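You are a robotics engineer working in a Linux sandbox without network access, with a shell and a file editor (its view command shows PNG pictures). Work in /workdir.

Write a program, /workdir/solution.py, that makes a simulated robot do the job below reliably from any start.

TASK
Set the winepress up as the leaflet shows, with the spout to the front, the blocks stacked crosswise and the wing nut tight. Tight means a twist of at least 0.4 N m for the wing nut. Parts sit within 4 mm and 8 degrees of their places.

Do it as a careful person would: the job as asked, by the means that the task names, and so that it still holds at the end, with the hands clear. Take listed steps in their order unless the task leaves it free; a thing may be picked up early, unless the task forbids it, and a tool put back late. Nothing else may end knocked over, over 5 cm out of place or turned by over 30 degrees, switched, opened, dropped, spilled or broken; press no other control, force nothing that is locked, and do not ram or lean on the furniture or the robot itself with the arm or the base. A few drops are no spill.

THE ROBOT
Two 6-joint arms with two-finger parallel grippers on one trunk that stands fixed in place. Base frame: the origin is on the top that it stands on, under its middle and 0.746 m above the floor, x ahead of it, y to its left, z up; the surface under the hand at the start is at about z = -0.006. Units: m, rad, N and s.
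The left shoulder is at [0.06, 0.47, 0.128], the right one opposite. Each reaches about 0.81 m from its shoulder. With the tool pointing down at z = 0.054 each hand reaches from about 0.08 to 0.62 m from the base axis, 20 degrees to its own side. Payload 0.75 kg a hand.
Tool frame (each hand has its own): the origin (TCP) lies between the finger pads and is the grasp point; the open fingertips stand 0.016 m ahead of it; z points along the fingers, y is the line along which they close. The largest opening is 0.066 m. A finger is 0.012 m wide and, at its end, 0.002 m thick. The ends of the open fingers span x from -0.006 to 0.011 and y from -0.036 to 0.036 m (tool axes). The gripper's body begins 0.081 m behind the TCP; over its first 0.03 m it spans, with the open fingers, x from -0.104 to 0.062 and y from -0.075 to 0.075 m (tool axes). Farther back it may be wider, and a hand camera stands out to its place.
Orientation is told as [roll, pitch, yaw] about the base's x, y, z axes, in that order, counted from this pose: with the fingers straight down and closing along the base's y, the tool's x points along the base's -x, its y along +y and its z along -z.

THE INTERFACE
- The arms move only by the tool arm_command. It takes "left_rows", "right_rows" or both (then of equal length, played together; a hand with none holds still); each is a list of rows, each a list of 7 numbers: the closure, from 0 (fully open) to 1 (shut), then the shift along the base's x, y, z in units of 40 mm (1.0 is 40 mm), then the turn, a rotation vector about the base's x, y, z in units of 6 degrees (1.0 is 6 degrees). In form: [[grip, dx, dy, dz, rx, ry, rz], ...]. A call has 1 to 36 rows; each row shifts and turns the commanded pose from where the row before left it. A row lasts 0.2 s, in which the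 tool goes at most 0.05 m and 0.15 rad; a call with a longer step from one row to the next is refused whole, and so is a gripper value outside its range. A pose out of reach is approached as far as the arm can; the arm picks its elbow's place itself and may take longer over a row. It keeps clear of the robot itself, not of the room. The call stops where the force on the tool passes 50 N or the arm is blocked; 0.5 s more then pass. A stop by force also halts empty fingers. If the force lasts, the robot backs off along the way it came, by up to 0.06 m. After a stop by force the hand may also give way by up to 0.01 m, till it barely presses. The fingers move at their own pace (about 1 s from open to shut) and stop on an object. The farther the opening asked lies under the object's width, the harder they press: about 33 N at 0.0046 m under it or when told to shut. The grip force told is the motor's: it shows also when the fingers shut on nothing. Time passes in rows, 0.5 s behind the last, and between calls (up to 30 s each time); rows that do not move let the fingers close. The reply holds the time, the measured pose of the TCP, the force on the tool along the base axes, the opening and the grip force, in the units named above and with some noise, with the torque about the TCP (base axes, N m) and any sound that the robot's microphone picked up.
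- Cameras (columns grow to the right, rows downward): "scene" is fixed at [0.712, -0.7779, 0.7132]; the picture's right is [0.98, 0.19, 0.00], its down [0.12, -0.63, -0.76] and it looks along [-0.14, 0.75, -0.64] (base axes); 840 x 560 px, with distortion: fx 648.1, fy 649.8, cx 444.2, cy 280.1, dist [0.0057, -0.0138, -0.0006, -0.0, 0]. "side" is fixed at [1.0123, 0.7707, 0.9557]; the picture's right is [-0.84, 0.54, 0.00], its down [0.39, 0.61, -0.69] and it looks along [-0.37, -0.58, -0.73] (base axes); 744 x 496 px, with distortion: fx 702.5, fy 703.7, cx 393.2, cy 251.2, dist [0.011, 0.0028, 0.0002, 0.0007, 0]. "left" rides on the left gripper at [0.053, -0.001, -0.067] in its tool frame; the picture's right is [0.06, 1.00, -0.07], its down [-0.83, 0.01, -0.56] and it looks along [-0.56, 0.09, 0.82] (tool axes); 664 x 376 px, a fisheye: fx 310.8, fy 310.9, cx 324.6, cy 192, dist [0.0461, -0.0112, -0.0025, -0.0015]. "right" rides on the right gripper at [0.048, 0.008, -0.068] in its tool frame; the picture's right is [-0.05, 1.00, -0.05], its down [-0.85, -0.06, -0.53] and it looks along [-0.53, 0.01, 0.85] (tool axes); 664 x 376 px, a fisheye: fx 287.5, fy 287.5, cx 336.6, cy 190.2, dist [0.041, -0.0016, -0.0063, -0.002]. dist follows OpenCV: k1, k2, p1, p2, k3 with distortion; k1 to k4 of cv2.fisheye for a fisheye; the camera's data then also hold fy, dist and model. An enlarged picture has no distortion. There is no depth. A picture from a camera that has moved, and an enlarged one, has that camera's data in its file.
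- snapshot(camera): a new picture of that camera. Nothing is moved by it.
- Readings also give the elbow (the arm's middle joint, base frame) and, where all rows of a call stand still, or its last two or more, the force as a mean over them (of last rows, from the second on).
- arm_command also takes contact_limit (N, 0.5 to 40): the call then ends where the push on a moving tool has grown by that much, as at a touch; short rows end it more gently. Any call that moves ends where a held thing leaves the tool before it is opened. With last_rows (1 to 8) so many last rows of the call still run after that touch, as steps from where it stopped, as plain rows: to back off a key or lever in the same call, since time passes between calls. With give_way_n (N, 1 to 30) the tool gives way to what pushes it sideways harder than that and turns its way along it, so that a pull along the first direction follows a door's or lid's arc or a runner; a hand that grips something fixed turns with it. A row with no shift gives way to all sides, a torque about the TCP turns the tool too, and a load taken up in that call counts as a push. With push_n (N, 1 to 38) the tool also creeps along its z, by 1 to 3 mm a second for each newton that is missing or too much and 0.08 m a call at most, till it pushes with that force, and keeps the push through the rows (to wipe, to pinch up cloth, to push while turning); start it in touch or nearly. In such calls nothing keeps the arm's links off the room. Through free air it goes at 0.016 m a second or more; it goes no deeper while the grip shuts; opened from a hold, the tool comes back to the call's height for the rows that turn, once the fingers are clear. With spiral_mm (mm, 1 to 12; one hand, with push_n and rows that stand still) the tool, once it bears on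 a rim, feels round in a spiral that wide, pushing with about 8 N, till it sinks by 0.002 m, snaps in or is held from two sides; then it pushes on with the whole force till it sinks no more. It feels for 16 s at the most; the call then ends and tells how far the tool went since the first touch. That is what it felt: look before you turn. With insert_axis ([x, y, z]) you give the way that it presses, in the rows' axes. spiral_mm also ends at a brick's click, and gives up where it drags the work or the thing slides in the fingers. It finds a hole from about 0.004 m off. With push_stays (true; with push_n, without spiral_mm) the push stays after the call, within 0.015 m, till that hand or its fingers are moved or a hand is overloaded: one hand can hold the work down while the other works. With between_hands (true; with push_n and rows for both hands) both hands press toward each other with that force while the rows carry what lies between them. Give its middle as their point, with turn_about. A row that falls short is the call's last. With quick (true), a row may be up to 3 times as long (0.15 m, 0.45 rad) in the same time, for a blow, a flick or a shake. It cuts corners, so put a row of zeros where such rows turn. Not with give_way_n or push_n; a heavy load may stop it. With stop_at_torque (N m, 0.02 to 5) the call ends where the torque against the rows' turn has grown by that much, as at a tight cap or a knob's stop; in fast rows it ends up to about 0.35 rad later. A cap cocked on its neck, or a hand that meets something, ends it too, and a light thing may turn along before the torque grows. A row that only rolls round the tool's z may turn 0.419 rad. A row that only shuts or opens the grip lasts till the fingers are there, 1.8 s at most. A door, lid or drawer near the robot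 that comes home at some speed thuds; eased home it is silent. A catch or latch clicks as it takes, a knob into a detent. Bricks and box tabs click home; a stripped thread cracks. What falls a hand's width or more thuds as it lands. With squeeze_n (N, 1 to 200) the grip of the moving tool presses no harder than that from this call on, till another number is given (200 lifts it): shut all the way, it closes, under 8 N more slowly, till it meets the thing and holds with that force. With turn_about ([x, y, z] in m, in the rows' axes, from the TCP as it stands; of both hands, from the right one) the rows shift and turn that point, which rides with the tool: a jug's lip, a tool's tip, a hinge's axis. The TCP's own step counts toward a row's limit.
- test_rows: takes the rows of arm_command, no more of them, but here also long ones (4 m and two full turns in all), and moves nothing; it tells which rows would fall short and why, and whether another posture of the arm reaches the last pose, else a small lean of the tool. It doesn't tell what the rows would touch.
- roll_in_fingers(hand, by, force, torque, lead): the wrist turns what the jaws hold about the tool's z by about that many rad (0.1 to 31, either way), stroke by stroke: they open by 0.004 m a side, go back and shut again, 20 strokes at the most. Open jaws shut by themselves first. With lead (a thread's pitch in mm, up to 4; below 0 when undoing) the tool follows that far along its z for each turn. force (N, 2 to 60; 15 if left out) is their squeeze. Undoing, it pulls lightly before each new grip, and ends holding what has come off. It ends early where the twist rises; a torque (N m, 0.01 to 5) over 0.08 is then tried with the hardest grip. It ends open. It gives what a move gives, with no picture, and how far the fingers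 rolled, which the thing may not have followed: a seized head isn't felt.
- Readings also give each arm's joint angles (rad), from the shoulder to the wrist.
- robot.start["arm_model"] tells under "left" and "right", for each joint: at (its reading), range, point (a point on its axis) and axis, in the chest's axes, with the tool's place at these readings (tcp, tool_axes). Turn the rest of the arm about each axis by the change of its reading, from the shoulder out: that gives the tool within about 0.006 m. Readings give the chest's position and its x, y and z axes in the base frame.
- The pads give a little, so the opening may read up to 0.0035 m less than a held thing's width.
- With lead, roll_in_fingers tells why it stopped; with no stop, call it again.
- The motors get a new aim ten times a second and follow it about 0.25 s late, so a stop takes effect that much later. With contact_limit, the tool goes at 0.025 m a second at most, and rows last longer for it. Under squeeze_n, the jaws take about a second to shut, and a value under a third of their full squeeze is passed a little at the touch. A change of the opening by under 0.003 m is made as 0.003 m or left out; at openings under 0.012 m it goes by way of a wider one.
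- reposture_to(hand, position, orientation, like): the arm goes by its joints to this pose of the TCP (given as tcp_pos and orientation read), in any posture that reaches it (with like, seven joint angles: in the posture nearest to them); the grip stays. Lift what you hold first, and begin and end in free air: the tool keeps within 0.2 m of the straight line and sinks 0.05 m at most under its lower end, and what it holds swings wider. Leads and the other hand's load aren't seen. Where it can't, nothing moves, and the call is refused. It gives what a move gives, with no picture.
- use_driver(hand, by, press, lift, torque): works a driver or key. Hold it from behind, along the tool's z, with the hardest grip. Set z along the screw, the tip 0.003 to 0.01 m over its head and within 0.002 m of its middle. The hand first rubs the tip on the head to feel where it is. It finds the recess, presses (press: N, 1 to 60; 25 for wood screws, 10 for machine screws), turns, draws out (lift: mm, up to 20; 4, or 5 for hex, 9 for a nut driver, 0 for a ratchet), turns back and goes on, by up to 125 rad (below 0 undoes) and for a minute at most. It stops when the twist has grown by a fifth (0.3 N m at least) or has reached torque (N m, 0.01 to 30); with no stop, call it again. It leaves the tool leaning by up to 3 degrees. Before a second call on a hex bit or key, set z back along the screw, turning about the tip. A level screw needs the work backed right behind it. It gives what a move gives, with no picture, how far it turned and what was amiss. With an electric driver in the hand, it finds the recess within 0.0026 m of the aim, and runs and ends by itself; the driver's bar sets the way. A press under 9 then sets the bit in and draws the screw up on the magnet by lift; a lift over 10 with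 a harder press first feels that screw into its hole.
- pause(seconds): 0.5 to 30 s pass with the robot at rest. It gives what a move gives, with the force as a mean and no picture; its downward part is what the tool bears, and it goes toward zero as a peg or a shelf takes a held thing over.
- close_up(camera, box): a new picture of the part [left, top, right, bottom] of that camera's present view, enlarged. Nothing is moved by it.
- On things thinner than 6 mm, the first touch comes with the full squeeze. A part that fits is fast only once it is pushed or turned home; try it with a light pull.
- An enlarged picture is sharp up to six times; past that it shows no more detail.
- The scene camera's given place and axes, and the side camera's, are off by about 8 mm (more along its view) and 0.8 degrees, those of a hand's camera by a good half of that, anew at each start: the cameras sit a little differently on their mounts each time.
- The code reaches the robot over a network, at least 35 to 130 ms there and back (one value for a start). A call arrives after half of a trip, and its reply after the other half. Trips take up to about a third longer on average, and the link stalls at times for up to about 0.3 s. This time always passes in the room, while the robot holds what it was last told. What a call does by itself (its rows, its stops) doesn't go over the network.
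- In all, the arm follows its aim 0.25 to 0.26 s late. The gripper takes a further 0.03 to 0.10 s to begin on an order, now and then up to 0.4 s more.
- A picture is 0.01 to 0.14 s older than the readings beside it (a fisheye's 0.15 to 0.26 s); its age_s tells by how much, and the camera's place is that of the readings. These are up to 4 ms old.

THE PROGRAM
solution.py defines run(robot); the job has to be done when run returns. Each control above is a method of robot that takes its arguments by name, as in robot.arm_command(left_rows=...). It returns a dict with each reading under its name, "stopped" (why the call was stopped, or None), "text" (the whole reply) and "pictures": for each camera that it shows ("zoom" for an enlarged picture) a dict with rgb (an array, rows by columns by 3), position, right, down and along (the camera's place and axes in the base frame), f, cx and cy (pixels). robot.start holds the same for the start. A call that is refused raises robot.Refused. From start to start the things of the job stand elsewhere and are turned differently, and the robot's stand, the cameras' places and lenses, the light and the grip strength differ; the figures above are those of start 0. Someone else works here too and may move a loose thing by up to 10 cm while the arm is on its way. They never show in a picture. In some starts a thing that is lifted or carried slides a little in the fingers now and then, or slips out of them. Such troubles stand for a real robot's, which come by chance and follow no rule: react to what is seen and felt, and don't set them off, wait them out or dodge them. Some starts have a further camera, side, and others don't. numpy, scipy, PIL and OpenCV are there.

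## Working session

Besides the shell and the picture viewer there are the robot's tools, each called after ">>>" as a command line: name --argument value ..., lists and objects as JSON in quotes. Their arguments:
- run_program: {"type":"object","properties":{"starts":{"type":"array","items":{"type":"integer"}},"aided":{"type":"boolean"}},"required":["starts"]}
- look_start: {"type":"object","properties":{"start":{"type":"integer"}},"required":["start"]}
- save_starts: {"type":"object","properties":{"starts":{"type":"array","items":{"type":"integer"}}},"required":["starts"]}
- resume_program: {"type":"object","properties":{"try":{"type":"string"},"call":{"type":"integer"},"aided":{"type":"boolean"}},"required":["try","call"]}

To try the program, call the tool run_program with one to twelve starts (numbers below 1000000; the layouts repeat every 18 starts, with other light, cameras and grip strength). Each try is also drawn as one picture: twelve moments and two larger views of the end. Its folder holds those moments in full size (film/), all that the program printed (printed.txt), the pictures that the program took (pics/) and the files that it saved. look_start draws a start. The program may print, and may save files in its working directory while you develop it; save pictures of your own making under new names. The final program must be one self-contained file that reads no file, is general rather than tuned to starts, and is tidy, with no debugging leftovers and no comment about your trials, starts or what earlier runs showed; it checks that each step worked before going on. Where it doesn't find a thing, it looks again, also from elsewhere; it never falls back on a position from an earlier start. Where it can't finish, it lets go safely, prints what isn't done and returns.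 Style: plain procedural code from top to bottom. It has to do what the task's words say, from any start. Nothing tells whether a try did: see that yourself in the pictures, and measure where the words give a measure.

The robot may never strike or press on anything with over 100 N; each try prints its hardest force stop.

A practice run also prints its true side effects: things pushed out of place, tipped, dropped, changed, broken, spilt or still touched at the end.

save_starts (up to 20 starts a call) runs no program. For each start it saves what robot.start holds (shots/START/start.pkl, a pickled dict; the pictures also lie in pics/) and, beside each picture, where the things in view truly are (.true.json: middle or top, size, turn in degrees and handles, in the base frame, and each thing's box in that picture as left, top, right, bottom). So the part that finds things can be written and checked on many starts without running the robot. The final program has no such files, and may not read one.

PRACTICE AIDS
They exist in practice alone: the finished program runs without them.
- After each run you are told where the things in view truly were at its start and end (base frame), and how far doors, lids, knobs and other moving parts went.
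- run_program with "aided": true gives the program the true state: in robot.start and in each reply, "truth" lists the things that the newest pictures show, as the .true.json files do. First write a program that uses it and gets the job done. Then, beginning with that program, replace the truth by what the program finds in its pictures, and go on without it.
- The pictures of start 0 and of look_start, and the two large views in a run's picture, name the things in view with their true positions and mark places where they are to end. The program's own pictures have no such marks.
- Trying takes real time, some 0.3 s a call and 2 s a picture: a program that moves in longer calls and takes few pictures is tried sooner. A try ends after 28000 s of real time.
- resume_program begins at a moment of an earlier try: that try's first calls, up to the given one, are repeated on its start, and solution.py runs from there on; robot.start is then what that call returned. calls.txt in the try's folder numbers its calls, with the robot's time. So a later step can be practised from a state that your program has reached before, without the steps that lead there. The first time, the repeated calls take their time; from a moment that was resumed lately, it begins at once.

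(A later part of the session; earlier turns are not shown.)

```bash
cd /workdir && sed -n 1,100p src/h_nut.py; grep -h "wing nut took" runs/05[2-8]*/printed.txt | sed 's/.*took //' | sort | uniq -c | tr '\n' ';'; grep -l "wing nut took 0.[45]" runs/05[2-8]*/printed.txt
```

```text
# ---------------------------------------------------------------- sliding the stand

def slide_costs(shifts):
    """For each shift of the stand a cost that grows with its length, near other things and near the board's edge."""
    outline, tree = np.vstack([skin("stand")[:300], swept((0.085, 0.05), np.arange(0, 6.3, 0.15))]), obstacles("stand")
    ways = frame(shifts * np.linspace(0.25, 1, 4)[:, None, None]) @ place("stand")
    free = tree.query(apply(ways, outline), distance_upper_bound=0.05)[0].min((0, 2))
    feet = apply(frame(shifts) @ place("stand"), swept((0.095 * scale(), 0), LEGS * DEG))
    barred = (free < 0.006) | ~over_board(feet, 0.014).all(1)
    return 0.3 * norm(shifts) + 0.015 * (norm(shifts) > 0.001) + 3 * np.maximum(0.03 - free, 0) + barred


def reach_to(hand, shifts):
    return norm((place("stand")[:3, 3] + shifts - SHOULDER[hand])[..., :2])


def sliding_grip(way):
    """The hand and the grip that best take the stand through these poses."""
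    (level, costs), tree, found = grips("stand"), obstacles("stand"), [(12, None, None)]
    for hand in HANDS:
        tools = way[:, None] @ level
        total = costs + strain(joints_for(hand, np.concatenate([tools, backed_off(tools)]))).max(0)
        usable = np.flatnonzero(np.isfinite(total))
        if len(usable):
            total[usable] += grip_crowding("stand", way[0], hand, tools[0, usable], 0, tree)
            found.append((total.min(), hand, level[total.argmin()]))
    return min(found, key=lambda choice: choice[0])[1:]


def slide_stand(shift):
    """Slides the bare stand by its spindle, and looks at it every few centimetres. The aim leads by what the drag holds back."""
    way = frame(np.linspace(0, 1, int(norm(shift) / 0.06) + 2)[:, None] * shift) @ place("stand")
    hand, grip = sliding_grip(way)
    if hand is None:
        raise Trouble("there is no free grip on the stand")
    stand_by(other(hand), [raised(pose @ grip, height) for pose in way for height in (0, 0.1)])
    grasp("stand", hand, grip)
    poses, lag = way[1:] @ inverse(way[0]) @ tool(hand), np.zeros(3)
    for pose in [*poses, poses[-1]]:
        before, aim = tool(hand), frame(lag) @ pose
        glide(hand, aim, 0.005)
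        lag = (difference(aim, tool(hand)) * FLAT)[:3] / 2
        state["belief"]["stand"] = nudged(before, difference(tool(hand), before) * FLAT) @ inverse(before) @ place("stand")
        loosen(["stand"], 0.003 * SLID)
        loosen(known(("board", "stand", *PARTS)), 0.002 * FLAT)
        if not sees("stand", hand, "scene"):
            raise Trouble("the stand did not come along")
    release(hand, "stand")
    loosen(["stand"], 0.002 * SLID)
    sees("stand", hand, other(hand), "scene")


def shut_in(name, shift):
    """Whether a block would be much harder to take once the stand is shifted and bears the pan and the basket."""
    poses, present = aside(name, place("stand")[:3, 3] + shift), saved()
    now = best_plan(name, inverse(place("stand")) @ poses)[0]
    state["belief"]["stand"] = frame(shift) @ place("stand")
    for part in known(("pan", "basket")):
        state["belief"][part] = on_stand(places(part)[0][0])
    later = best_plan(name, inverse(place("stand")) @ poses)[0]
    state.update(present)
    return later > now + 2


def slide_between_arms():
    """Slides the stand to where both arms reach over it, the one with the basket best. A block that it would shut in is moved first."""
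    shifts = np.array([(x, y, 0) for x in range(-12, 13) for y in range(-12, 13) if np.hypot(x, y) < 12.5]) * 0.01
    near, far = [reach_to(hand, shifts) for hand in sorted(HANDS, key=lambda hand: norm(SHOULDER[hand] - middle_of("basket")))]
    shift = shifts[(2 * np.maximum(near - 0.58, 0) + np.maximum(far - 0.625, 0) + slide_costs(shifts)).argmin()]
    for name in sorted(known(BLOCKS), key=lambda name: (not carrier(name), from_spindle(name)))[:2]:
        if carrier(name) or shut_in(name, shift):
            move_aside(name, place("stand")[:3, 3] + shift)
    if norm(shift) > 0.001:
        slide_stand(shift)


def make_room():
    """Moves the basket away if it hides the stand's rim and leaves no room for the pan."""
    if carrier("basket") or from_spindle("basket") < 0.14 * scale():
        move_aside("basket", place("stand")[:3, 3])


# ---------------------------------------------------------------- turning things with the fingertips

FINGERTIP = np.array([0.003, 0, 0.011])
PITCH = 0.0017 / (2 * np.pi)
THREAD = np.array([0, 0, PITCH, 0, 0, 1])
HOP, FORK, OVER_WINGS, PLAY = 0.028, 0.06, 0.06, 20 * DEG
TIGHT = 0.4


def cranking(name, stance, angles, height=0.0):
    """Tool poses that put the shut fingertips on the circle of the nut's wings, or of a block's ends, at these azimuths.

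    A stance is the azimuth that the fingers point to, their tilt, and how much more they tilt on the far side.
    """
    azimuth, tilt, more = stance
    tips = place(name)[:3, 3] + swept((0.035 * scale(), (0.026 if name == "nut" else 0.012) * scale() + height), angles)
    return frame(tips) @ pointing(azimuth, tilt + more * np.cos(angles - azimuth)) @ frame(-FINGERTIP)

      1 0.48 N m.;      1 0.60 N m.;      3 0.61 N m.;      5 0.62 N m.;      5 0.64 N m.;      1 0.65 N m.;      1 0.66 N m.;      4 0.67 N m.;      1 0.68 N m.;      3 0.70 N m.;      2 0.71 N m.;      3 0.72 N m.;      4 0.73 N m.;      4 0.74 N m.;      3 0.75 N m.;      4 0.76 N m.;      4 0.77 N m.;      4 0.78 N m.;      4 0.79 N m.;      3 0.80 N m.;      2 0.81 N m.;      1 0.84 N m.;runs/058_start207/printed.txt
```

```bash
cd /workdir && python3 build.py dev/tools.py dev/hooks.py; cat tmp/t32.py
```

```text
exec(open('/workdir/dev/off.py').read())
np.set_printoptions(precision=1)
for run in sys.argv[1:]:
    W=[l for l in open(f'/workdir/runs/{run}/log.txt') if 'WIND' in l]; c0,c1=[int(l.split()[0][1:]) for l in (W[-int(os.environ.get("K",2))],W[-1])]; h=W[-1].split()[3]
    R={c:r for c,kw,r,_ in rows(run)}; first=None; print(run,h)
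    for D in drives(run):
        c=D['c']
        if c0<c<c1-4 and os.path.exists(f'/workdir/runs/{run}/p{c+2:04d}.pkl') and 'settle' not in D['by']:
            restore(run,c+2); T=true_poses(state['truth'])[0]; S=T['stand'][0]
            if first is None: first=S,place('nut')[:3,3],heading(inverse(S)@T['nut'][0]); B=about(Z,-bearing(h,first[1]))[:3,:3]; print(' tilt %.0f wing-bearing %.0f'%(np.arccos(-tool(h)[2,2])/DEG,wrapped(heading(place('nut'))-bearing(h,first[1]),np.pi)/DEG))
            tq=(D['tau']-torque_bounds(h,D['q'])[1])[5]
            print(' ',c,'tq %.2f'%tq,'rel %.0f'%(wrapped(first[2]-heading(inverse(S)@T['nut'][0]))/DEG),'stand',(B@(S[:3,3]-first[0][:3,3]))[:2]*1e3,'%.0f'%(wrapped(heading(S)-heading(first[0]))/DEG),T['stand'][1],'nutbel',(B@(place('nut')[:3,3]-first[1]))[:2]*1e3,'tool',B@(apply(tool(h),.002*X)-first[1])*1e3,'F',(B@R[c][h+'_ft_force']).round())
```

>>> run_program --starts '[207,212,213,214,215,216,217]' --aided true

```text
start 207: the program ran to its end; ended at 1322 s after 763 calls; force stops 0; side effects: none; picture: runs/059_start207/film.png
truly, at the start (base frame, m): winepress stand middle [0.451, -0.058, 0.112], turned 105.0 degrees; juice pan middle [0.463, -0.235, 0.022], turned -136.0 degrees; pulp basket middle [0.403, 0.158, 0.045], turned -93.0 degrees; half moon board middle [0.427, -0.408, 0.023], turned 55.0 degrees; half moon board middle [0.591, -0.281, 0.023], turned -162.0 degrees; press block middle [0.522, 0.101, 0.018], turned -38.0 degrees; press block middle [0.525, 0.174, 0.018], turned 8.0 degrees; press block middle [0.556, 0.221, 0.018], turned 158.0 degrees; press block middle [0.535, 0.292, 0.018], turned 142.0 degrees; pressure plate middle [0.319, 0.32, 0.019], turned 168.0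 degrees; wing nut middle [0.596, -0.109, 0.025], turned -110.0 degrees; winepress leaflet middle [0.206, -0.112, 0.129], turned 90.0 degrees; winepress work board middle [0.49, -0.044, 0.002], turned 95.0 degrees
truly, at the end (base frame, m): winepress stand middle [0.416, -0.028, 0.112], turned 103.0 degrees; juice pan middle [0.446, -0.021, 0.055], turned 103.0 degrees; pulp basket middle [0.433, -0.024, 0.081], turned -77.0 degrees; half moon board middle [0.438, -0.047, 0.115], turned -77.0 degrees; half moon board middle [0.428, 0.0, 0.115], turned 103.0 degrees; press block middle [0.413, -0.027, 0.139], turned -77.0 degrees; press block middle [0.455, -0.018, 0.139], turned -76.0 degrees; press block middle [0.428, -0.001, 0.158], turned 13.0 degrees; press block middle [0.437, -0.044, 0.158], turned 14.0 degrees; pressure plate middle [0.433, -0.024, 0.179], turned 70.0 degrees; wing nut middle [0.434, -0.024, 0.207], turned -100.0 degrees; winepress leaflet middle [0.206, -0.112, 0.129], turned 90.0 degrees; winepress work board middle [0.49, -0.043, 0.002], turned 95.0 degrees
The winepress is set up, and its wing nut took 0.67 N m.

start 212: the program ran to its end; ended at 1212 s after 727 calls; force stops 0; side effects: none; picture: runs/059_start212/film.png
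truly, at the start (base frame, m): winepress stand middle [0.541, 0.032, 0.106], turned -22.0 degrees; juice pan middle [0.455, -0.157, 0.018], turned -124.0 degrees; pulp basket middle [0.394, 0.242, 0.04], turned -166.0 degrees; half moon board middle [0.433, -0.355, 0.019], turned -144.0 degrees; half moon board middle [0.525, -0.336, 0.019], turned -156.0 degrees; press block middle [0.536, 0.204, 0.014], turned 170.0 degrees; press block middle [0.543, 0.262, 0.014], turned -147.0 degrees; press block middle [0.545, 0.318, 0.014], turned 36.0 degrees; press block middle [0.524, 0.375, 0.014], turned -5.0 degrees; pressure plate middle [0.397, 0.466, 0.01], turned 23.0 degrees; wing nut middle [0.583, -0.167, 0.02], turned 115.0 degrees; winepress leaflet middle [0.176, 0.041, 0.126], turned 94.0 degrees; winepress work board middle [0.477, 0.041, -0.001], turned 93.0 degrees
truly, at the end (base frame, m): winepress stand middle [0.456, 0.057, 0.106], turned -40.0 degrees; juice pan middle [0.437, 0.033, 0.05], turned -40.0 degrees; pulp basket middle [0.446, 0.043, 0.076], turned 140.0 degrees; half moon board middle [0.428, 0.059, 0.109], turned 140.0 degrees; half moon board middle [0.463, 0.027, 0.109], turned -40.0 degrees; press block middle [0.458, 0.06, 0.132], turned 141.0 degrees; press block middle [0.432, 0.027, 0.132], turned 141.0 degrees; press block middle [0.429, 0.056, 0.151], turned -128.0 degrees; press block middle [0.462, 0.031, 0.151], turned -128.0 degrees; pressure plate middle [0.445, 0.043, 0.172], turned -167.0 degrees; wing nut middle [0.445, 0.043, 0.199], turned -65.0 degrees; winepress leaflet middle [0.176, 0.041, 0.126], turned 94.0 degrees; winepress work board middle [0.477, 0.041, -0.001], turned 93.0 degrees
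The winepress is set up, and its wing nut took 0.76 N m.

start 213: the program ran to its end; ended at 1267 s after 748 calls; force stops 0; side effects: none; picture: runs/059_start213/film.png
truly, at the start (base frame, m): winepress stand middle [0.477, 0.055, 0.114], turned 94.0 degrees; juice pan middle [0.498, -0.132, 0.023], turned 87.0 degrees; pulp basket middle [0.402, 0.252, 0.046], turned -171.0 degrees; half moon board middle [0.461, -0.336, 0.024], turned 77.0 degrees; half moon board middle [0.614, -0.3, 0.024], turned 90.0 degrees; press block middle [0.546, 0.208, 0.019], turned 8.0 degrees; press block middle [0.53, 0.264, 0.019], turned -151.0 degrees; press block middle [0.532, 0.326, 0.019], turned 16.0 degrees; press block middle [0.544, 0.389, 0.019], turned -170.0 degrees; pressure plate middle [0.307, 0.436, 0.018], turned 66.0 degrees; wing nut middle [0.654, -0.037, 0.026], turned -81.0 degrees; winepress leaflet middle [0.193, 0.063, 0.131], turned 93.0 degrees; winepress work board middle [0.515, 0.05, 0.004], turned 98.0 degrees
truly, at the end (base frame, m): winepress stand middle [0.453, 0.073, 0.114], turned 91.0 degrees; juice pan middle [0.485, 0.073, 0.056], turned 91.0 degrees; pulp basket middle [0.472, 0.073, 0.083], turned 92.0 degrees; half moon board middle [0.471, 0.098, 0.117], turned 91.0 degrees; half moon board middle [0.472, 0.048, 0.117], turned -90.0 degrees; press block middle [0.448, 0.073, 0.141], turned 88.0 degrees; press block middle [0.493, 0.074, 0.141], turned 91.0 degrees; press block middle [0.471, 0.093, 0.16], turned -1.0 degrees; press block middle [0.47, 0.052, 0.16], turned 179.0 degrees; pressure plate middle [0.47, 0.073, 0.181], turned -118.0 degrees; wing nut middle [0.472, 0.073, 0.209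], turned -49.0 degrees; winepress leaflet middle [0.193, 0.063, 0.131], turned 93.0 degrees; winepress work board middle [0.513, 0.051, 0.004], turned 98.0 degrees
The winepress is set up, and its wing nut took 0.80 N m.

start 214: the program ran to its end; ended at 1643 s after 906 calls; force stops 0; side effects: none; picture: runs/059_start214/film.png
truly, at the start (base frame, m): winepress stand middle [0.448, -0.093, 0.111], turned 80.0 degrees; juice pan middle [0.459, -0.341, 0.022], turned 91.0 degrees; pulp basket middle [0.416, 0.119, 0.044], turned 40.0 degrees; half moon board middle [0.387, -0.491, 0.023], turned 132.0 degrees; half moon board middle [0.628, -0.445, 0.023], turned -160.0 degrees; press block middle [0.584, 0.051, 0.018], turned -9.0 degrees; press block middle [0.559, 0.113, 0.018], turned 16.0 degrees; press block middle [0.555, 0.177, 0.018], turned -170.0 degrees; press block middle [0.567, 0.229, 0.018], turned -156.0 degrees; pressure plate middle [0.379, 0.25, 0.02], turned -69.0 degrees; wing nut middle [0.575, -0.313, 0.025], turned 78.0 degrees; winepress leaflet middle [0.202, -0.098, 0.13], turned 94.0 degrees; yellow t-shirt middle [0.423, 0.622, 0.029], its own corners (two of the hem, then the upper outer ends) [[0.502, 0.625, -0.002], [0.43, 0.618, -0.002], [0.376, 0.722, -0.002], [0.476, 0.544, -0.002]], the middle of its top edge [0.34, 0.646, 0.002], 21% lying open; winepress work board middle [0.496, -0.11, 0.003], turned 89.0 degrees
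truly, at the end (base frame, m): winepress stand middle [0.428, -0.06, 0.111], turned 74.0 degrees; juice pan middle [0.457, -0.068, 0.054], turned 73.0 degrees; pulp basket middle [0.445, -0.064, 0.081], turned 74.0 degrees; half moon board middle [0.452, -0.039, 0.114], turned 74.0 degrees; half moon board middle [0.439, -0.086, 0.114], turned -107.0 degrees; press block middle [0.45, -0.045, 0.156], turned -16.0 degrees; press block middle [0.465, -0.07, 0.137], turned -106.0 degrees; press block middle [0.426, -0.059, 0.137], turned 74.0 degrees; press block middle [0.44, -0.085, 0.156], turned -16.0 degrees; pressure plate middle [0.446, -0.066, 0.177], turned -28.0 degrees; wing nut middle [0.445, -0.065, 0.204], turned 21.0 degrees; winepress leaflet middle [0.202, -0.098, 0.13], turned 94.0 degrees; winepress work board middle [0.496, -0.11, 0.003], turned 89.0 degrees
Mishap: something is in the left hand's way.
Mishap: something is in the left hand's way.
Mishap: something is in the left hand's way.
Mishap: the pan is not where it was.
Mishap: something is in the left hand's way.
Mishap: something is in the right hand's way.
The winepress is set up, and its wing nut took 0.77 N m.

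start 215: the program ran to its end; ended at 1275 s after 767 calls; force stops 0; side effects: none; picture: runs/059_start215/film.png
truly, at the start (base frame, m): winepress stand middle [0.567, 0.01, 0.114], turned -98.0 degrees; juice pan middle [0.472, -0.23, 0.022], turned 132.0 degrees; pulp basket middle [0.45, 0.27, 0.045], turned -81.0 degrees; half moon board middle [0.549, -0.335, 0.023], turned 94.0 degrees; half moon board middle [0.642, -0.389, 0.023], turned -163.0 degrees; press block middle [0.545, 0.197, 0.018], turned -180.0 degrees; press block middle [0.563, 0.243, 0.018], turned 7.0 degrees; press block middle [0.561, 0.29, 0.018], turned -162.0 degrees; press block middle [0.519, 0.357, 0.018], turned 42.0 degrees; pressure plate middle [0.457, 0.442, 0.016], turned 164.0 degrees; wing nut middle [0.619, -0.171, 0.025], turned 95.0 degrees; yellow t-shirt middle [0.355, 0.734, 0.028], its own corners (two of the hem, then the upper outer ends) [[0.433, 0.745, -0.003], [0.362, 0.731, -0.003], [0.297, 0.828, -0.003], [0.416, 0.662, -0.003]], the middle of its top edge [0.269, 0.749, 0.001], 21% lying open; winepress leaflet middle [0.18, 0.015, 0.129], turned 97.0 degrees; winepress work board middle [0.503, 0.013, 0.002], turned 95.0 degrees
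truly, at the end (base frame, m): winepress stand middle [0.468, 0.036, 0.114], turned -96.0 degrees; juice pan middle [0.437, 0.039, 0.055], turned -97.0 degrees; pulp basket middle [0.451, 0.038, 0.082], turned -97.0 degrees; half moon board middle [0.448, 0.013, 0.117], turned -97.0 degrees; half moon board middle [0.453, 0.062, 0.116], turned 83.0 degrees; press block middle [0.427, 0.041, 0.141], turned 84.0 degrees; press block middle [0.472, 0.036, 0.141], turned -96.0 degrees; press block middle [0.447, 0.017, 0.161], turned 174.0 degrees; press block middle [0.452, 0.06, 0.161], turned -6.0 degrees; pressure plate middle [0.449, 0.038, 0.182], turned 9.0 degrees; wing nut middle [0.45, 0.038, 0.21], turned 107.0 degrees; winepress leaflet middle [0.18, 0.015, 0.129], turned 97.0 degrees; winepress work board middle [0.501, 0.014, 0.002], turned 95.0 degrees
The winepress is set up, and its wing nut took 0.73 N m.

start 216: the program ran to its end; ended at 1398 s after 843 calls; force stops 0; side effects: none; picture: runs/059_start216/film.png
truly, at the start (base frame, m): winepress stand middle [0.538, -0.009, 0.104], turned 5.0 degrees; juice pan middle [0.444, -0.222, 0.018], turned 35.0 degrees; pulp basket middle [0.449, 0.2, 0.04], turned -92.0 degrees; half moon board middle [0.401, -0.367, 0.019], turned 171.0 degrees; half moon board middle [0.49, -0.36, 0.019], turned 34.0 degrees; press block middle [0.582, 0.139, 0.014], turned 179.0 degrees; press block middle [0.57, 0.207, 0.014], turned -11.0 degrees; press block middle [0.596, 0.249, 0.014], turned -4.0 degrees; press block middle [0.591, 0.343, 0.014], turned 160.0 degrees; pressure plate middle [0.563, 0.424, 0.012], turned 142.0 degrees; wing nut middle [0.608, -0.147, 0.021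], turned -43.0 degrees; yellow t-shirt middle [0.456, 0.736, 0.026], its own corners (two of the hem, then the upper outer ends) [[0.535, 0.738, -0.005], [0.462, 0.732, -0.005], [0.41, 0.836, -0.005], [0.508, 0.657, -0.005]], the middle of its top edge [0.373, 0.761, -0.001], 21% lying open; winepress leaflet middle [0.221, 0.088, 0.126], turned 84.0 degrees; winepress work board middle [0.508, -0.005, -0.001], turned 88.0 degrees
truly, at the end (base frame, m): winepress stand middle [0.452, 0.028, 0.104], turned -14.0 degrees; juice pan middle [0.445, 0.0, 0.049], turned -15.0 degrees; pulp basket middle [0.449, 0.011, 0.075], turned -15.0 degrees; half moon board middle [0.472, 0.006, 0.107], turned -14.0 degrees; half moon board middle [0.426, 0.017, 0.107], turned 165.0 degrees; press block middle [0.456, 0.031, 0.13], turned 166.0 degrees; press block middle [0.444, -0.008, 0.13], turned -14.0 degrees; press block middle [0.431, 0.017, 0.148], turned -106.0 degrees; press block middle [0.469, 0.006, 0.148], turned 73.0 degrees; pressure plate middle [0.448, 0.012, 0.168], turned 62.0 degrees; wing nut middle [0.448, 0.011, 0.195], turned -28.0 degrees; winepress leaflet middle [0.221, 0.088, 0.126], turned 84.0 degrees; winepress work board middle [0.508, -0.005, -0.001], turned 88.0 degrees
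Mishap: the left arm stopped: stopped in row 6 (left hand): the held thing left the tool; the commanded pose is now the measured one.
The winepress is set up, and its wing nut took 0.77 N m.

start 217: the program ran to its end; ended at 1241 s after 735 calls; force stops 0; side effects: none; picture: runs/059_start217/film.png
truly, at the start (base frame, m): winepress stand middle [0.458, 0.004, 0.111], turned 95.0 degrees; juice pan middle [0.473, -0.166, 0.023], turned -61.0 degrees; pulp basket middle [0.432, 0.199, 0.046], turned -62.0 degrees; half moon board middle [0.449, -0.406, 0.019], turned -5.0 degrees; half moon board middle [0.533, -0.329, 0.024], turned 44.0 degrees; press block middle [0.576, 0.19, 0.02], turned -166.0 degrees; press block middle [0.548, 0.223, 0.02], turned 14.0 degrees; press block middle [0.538, 0.297, 0.02], turned 13.0 degrees; press block middle [0.555, 0.365, 0.02], turned 23.0 degrees; pressure plate middle [0.379, 0.353, 0.021], turned 72.0 degrees; wing nut middle [0.6, -0.121, 0.026], turned 135.0 degrees; winepress work board middle [0.505, 0.026, 0.005], turned 93.0 degrees; winepress leaflet middle [0.21, -0.077, 0.132], turned 98.0 degrees
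truly, at the end (base frame, m): winepress stand middle [0.456, 0.02, 0.111], turned 89.0 degrees; juice pan middle [0.486, 0.02, 0.055], turned 86.0 degrees; pulp basket middle [0.473, 0.021, 0.081], turned -92.0 degrees; half moon board middle [0.473, 0.046, 0.114], turned 88.0 degrees; half moon board middle [0.472, -0.002, 0.114], turned -92.0 degrees; press block middle [0.452, 0.021, 0.137], turned 83.0 degrees; press block middle [0.492, 0.018, 0.137], turned -92.0 degrees; press block middle [0.473, 0.039, 0.156], turned -3.0 degrees; press block middle [0.471, -0.002, 0.156], turned -3.0 degrees; pressure plate middle [0.473, 0.019, 0.176], turned -37.0 degrees; wing nut middle [0.474, 0.02, 0.202], turned 36.0 degrees; winepress leaflet middle [0.21, -0.077, 0.132], turned 98.0 degrees; winepress work board middle [0.506, 0.026, 0.005], turned 93.0 degrees
The winepress is set up, and its wing nut took 0.76 N m.
```

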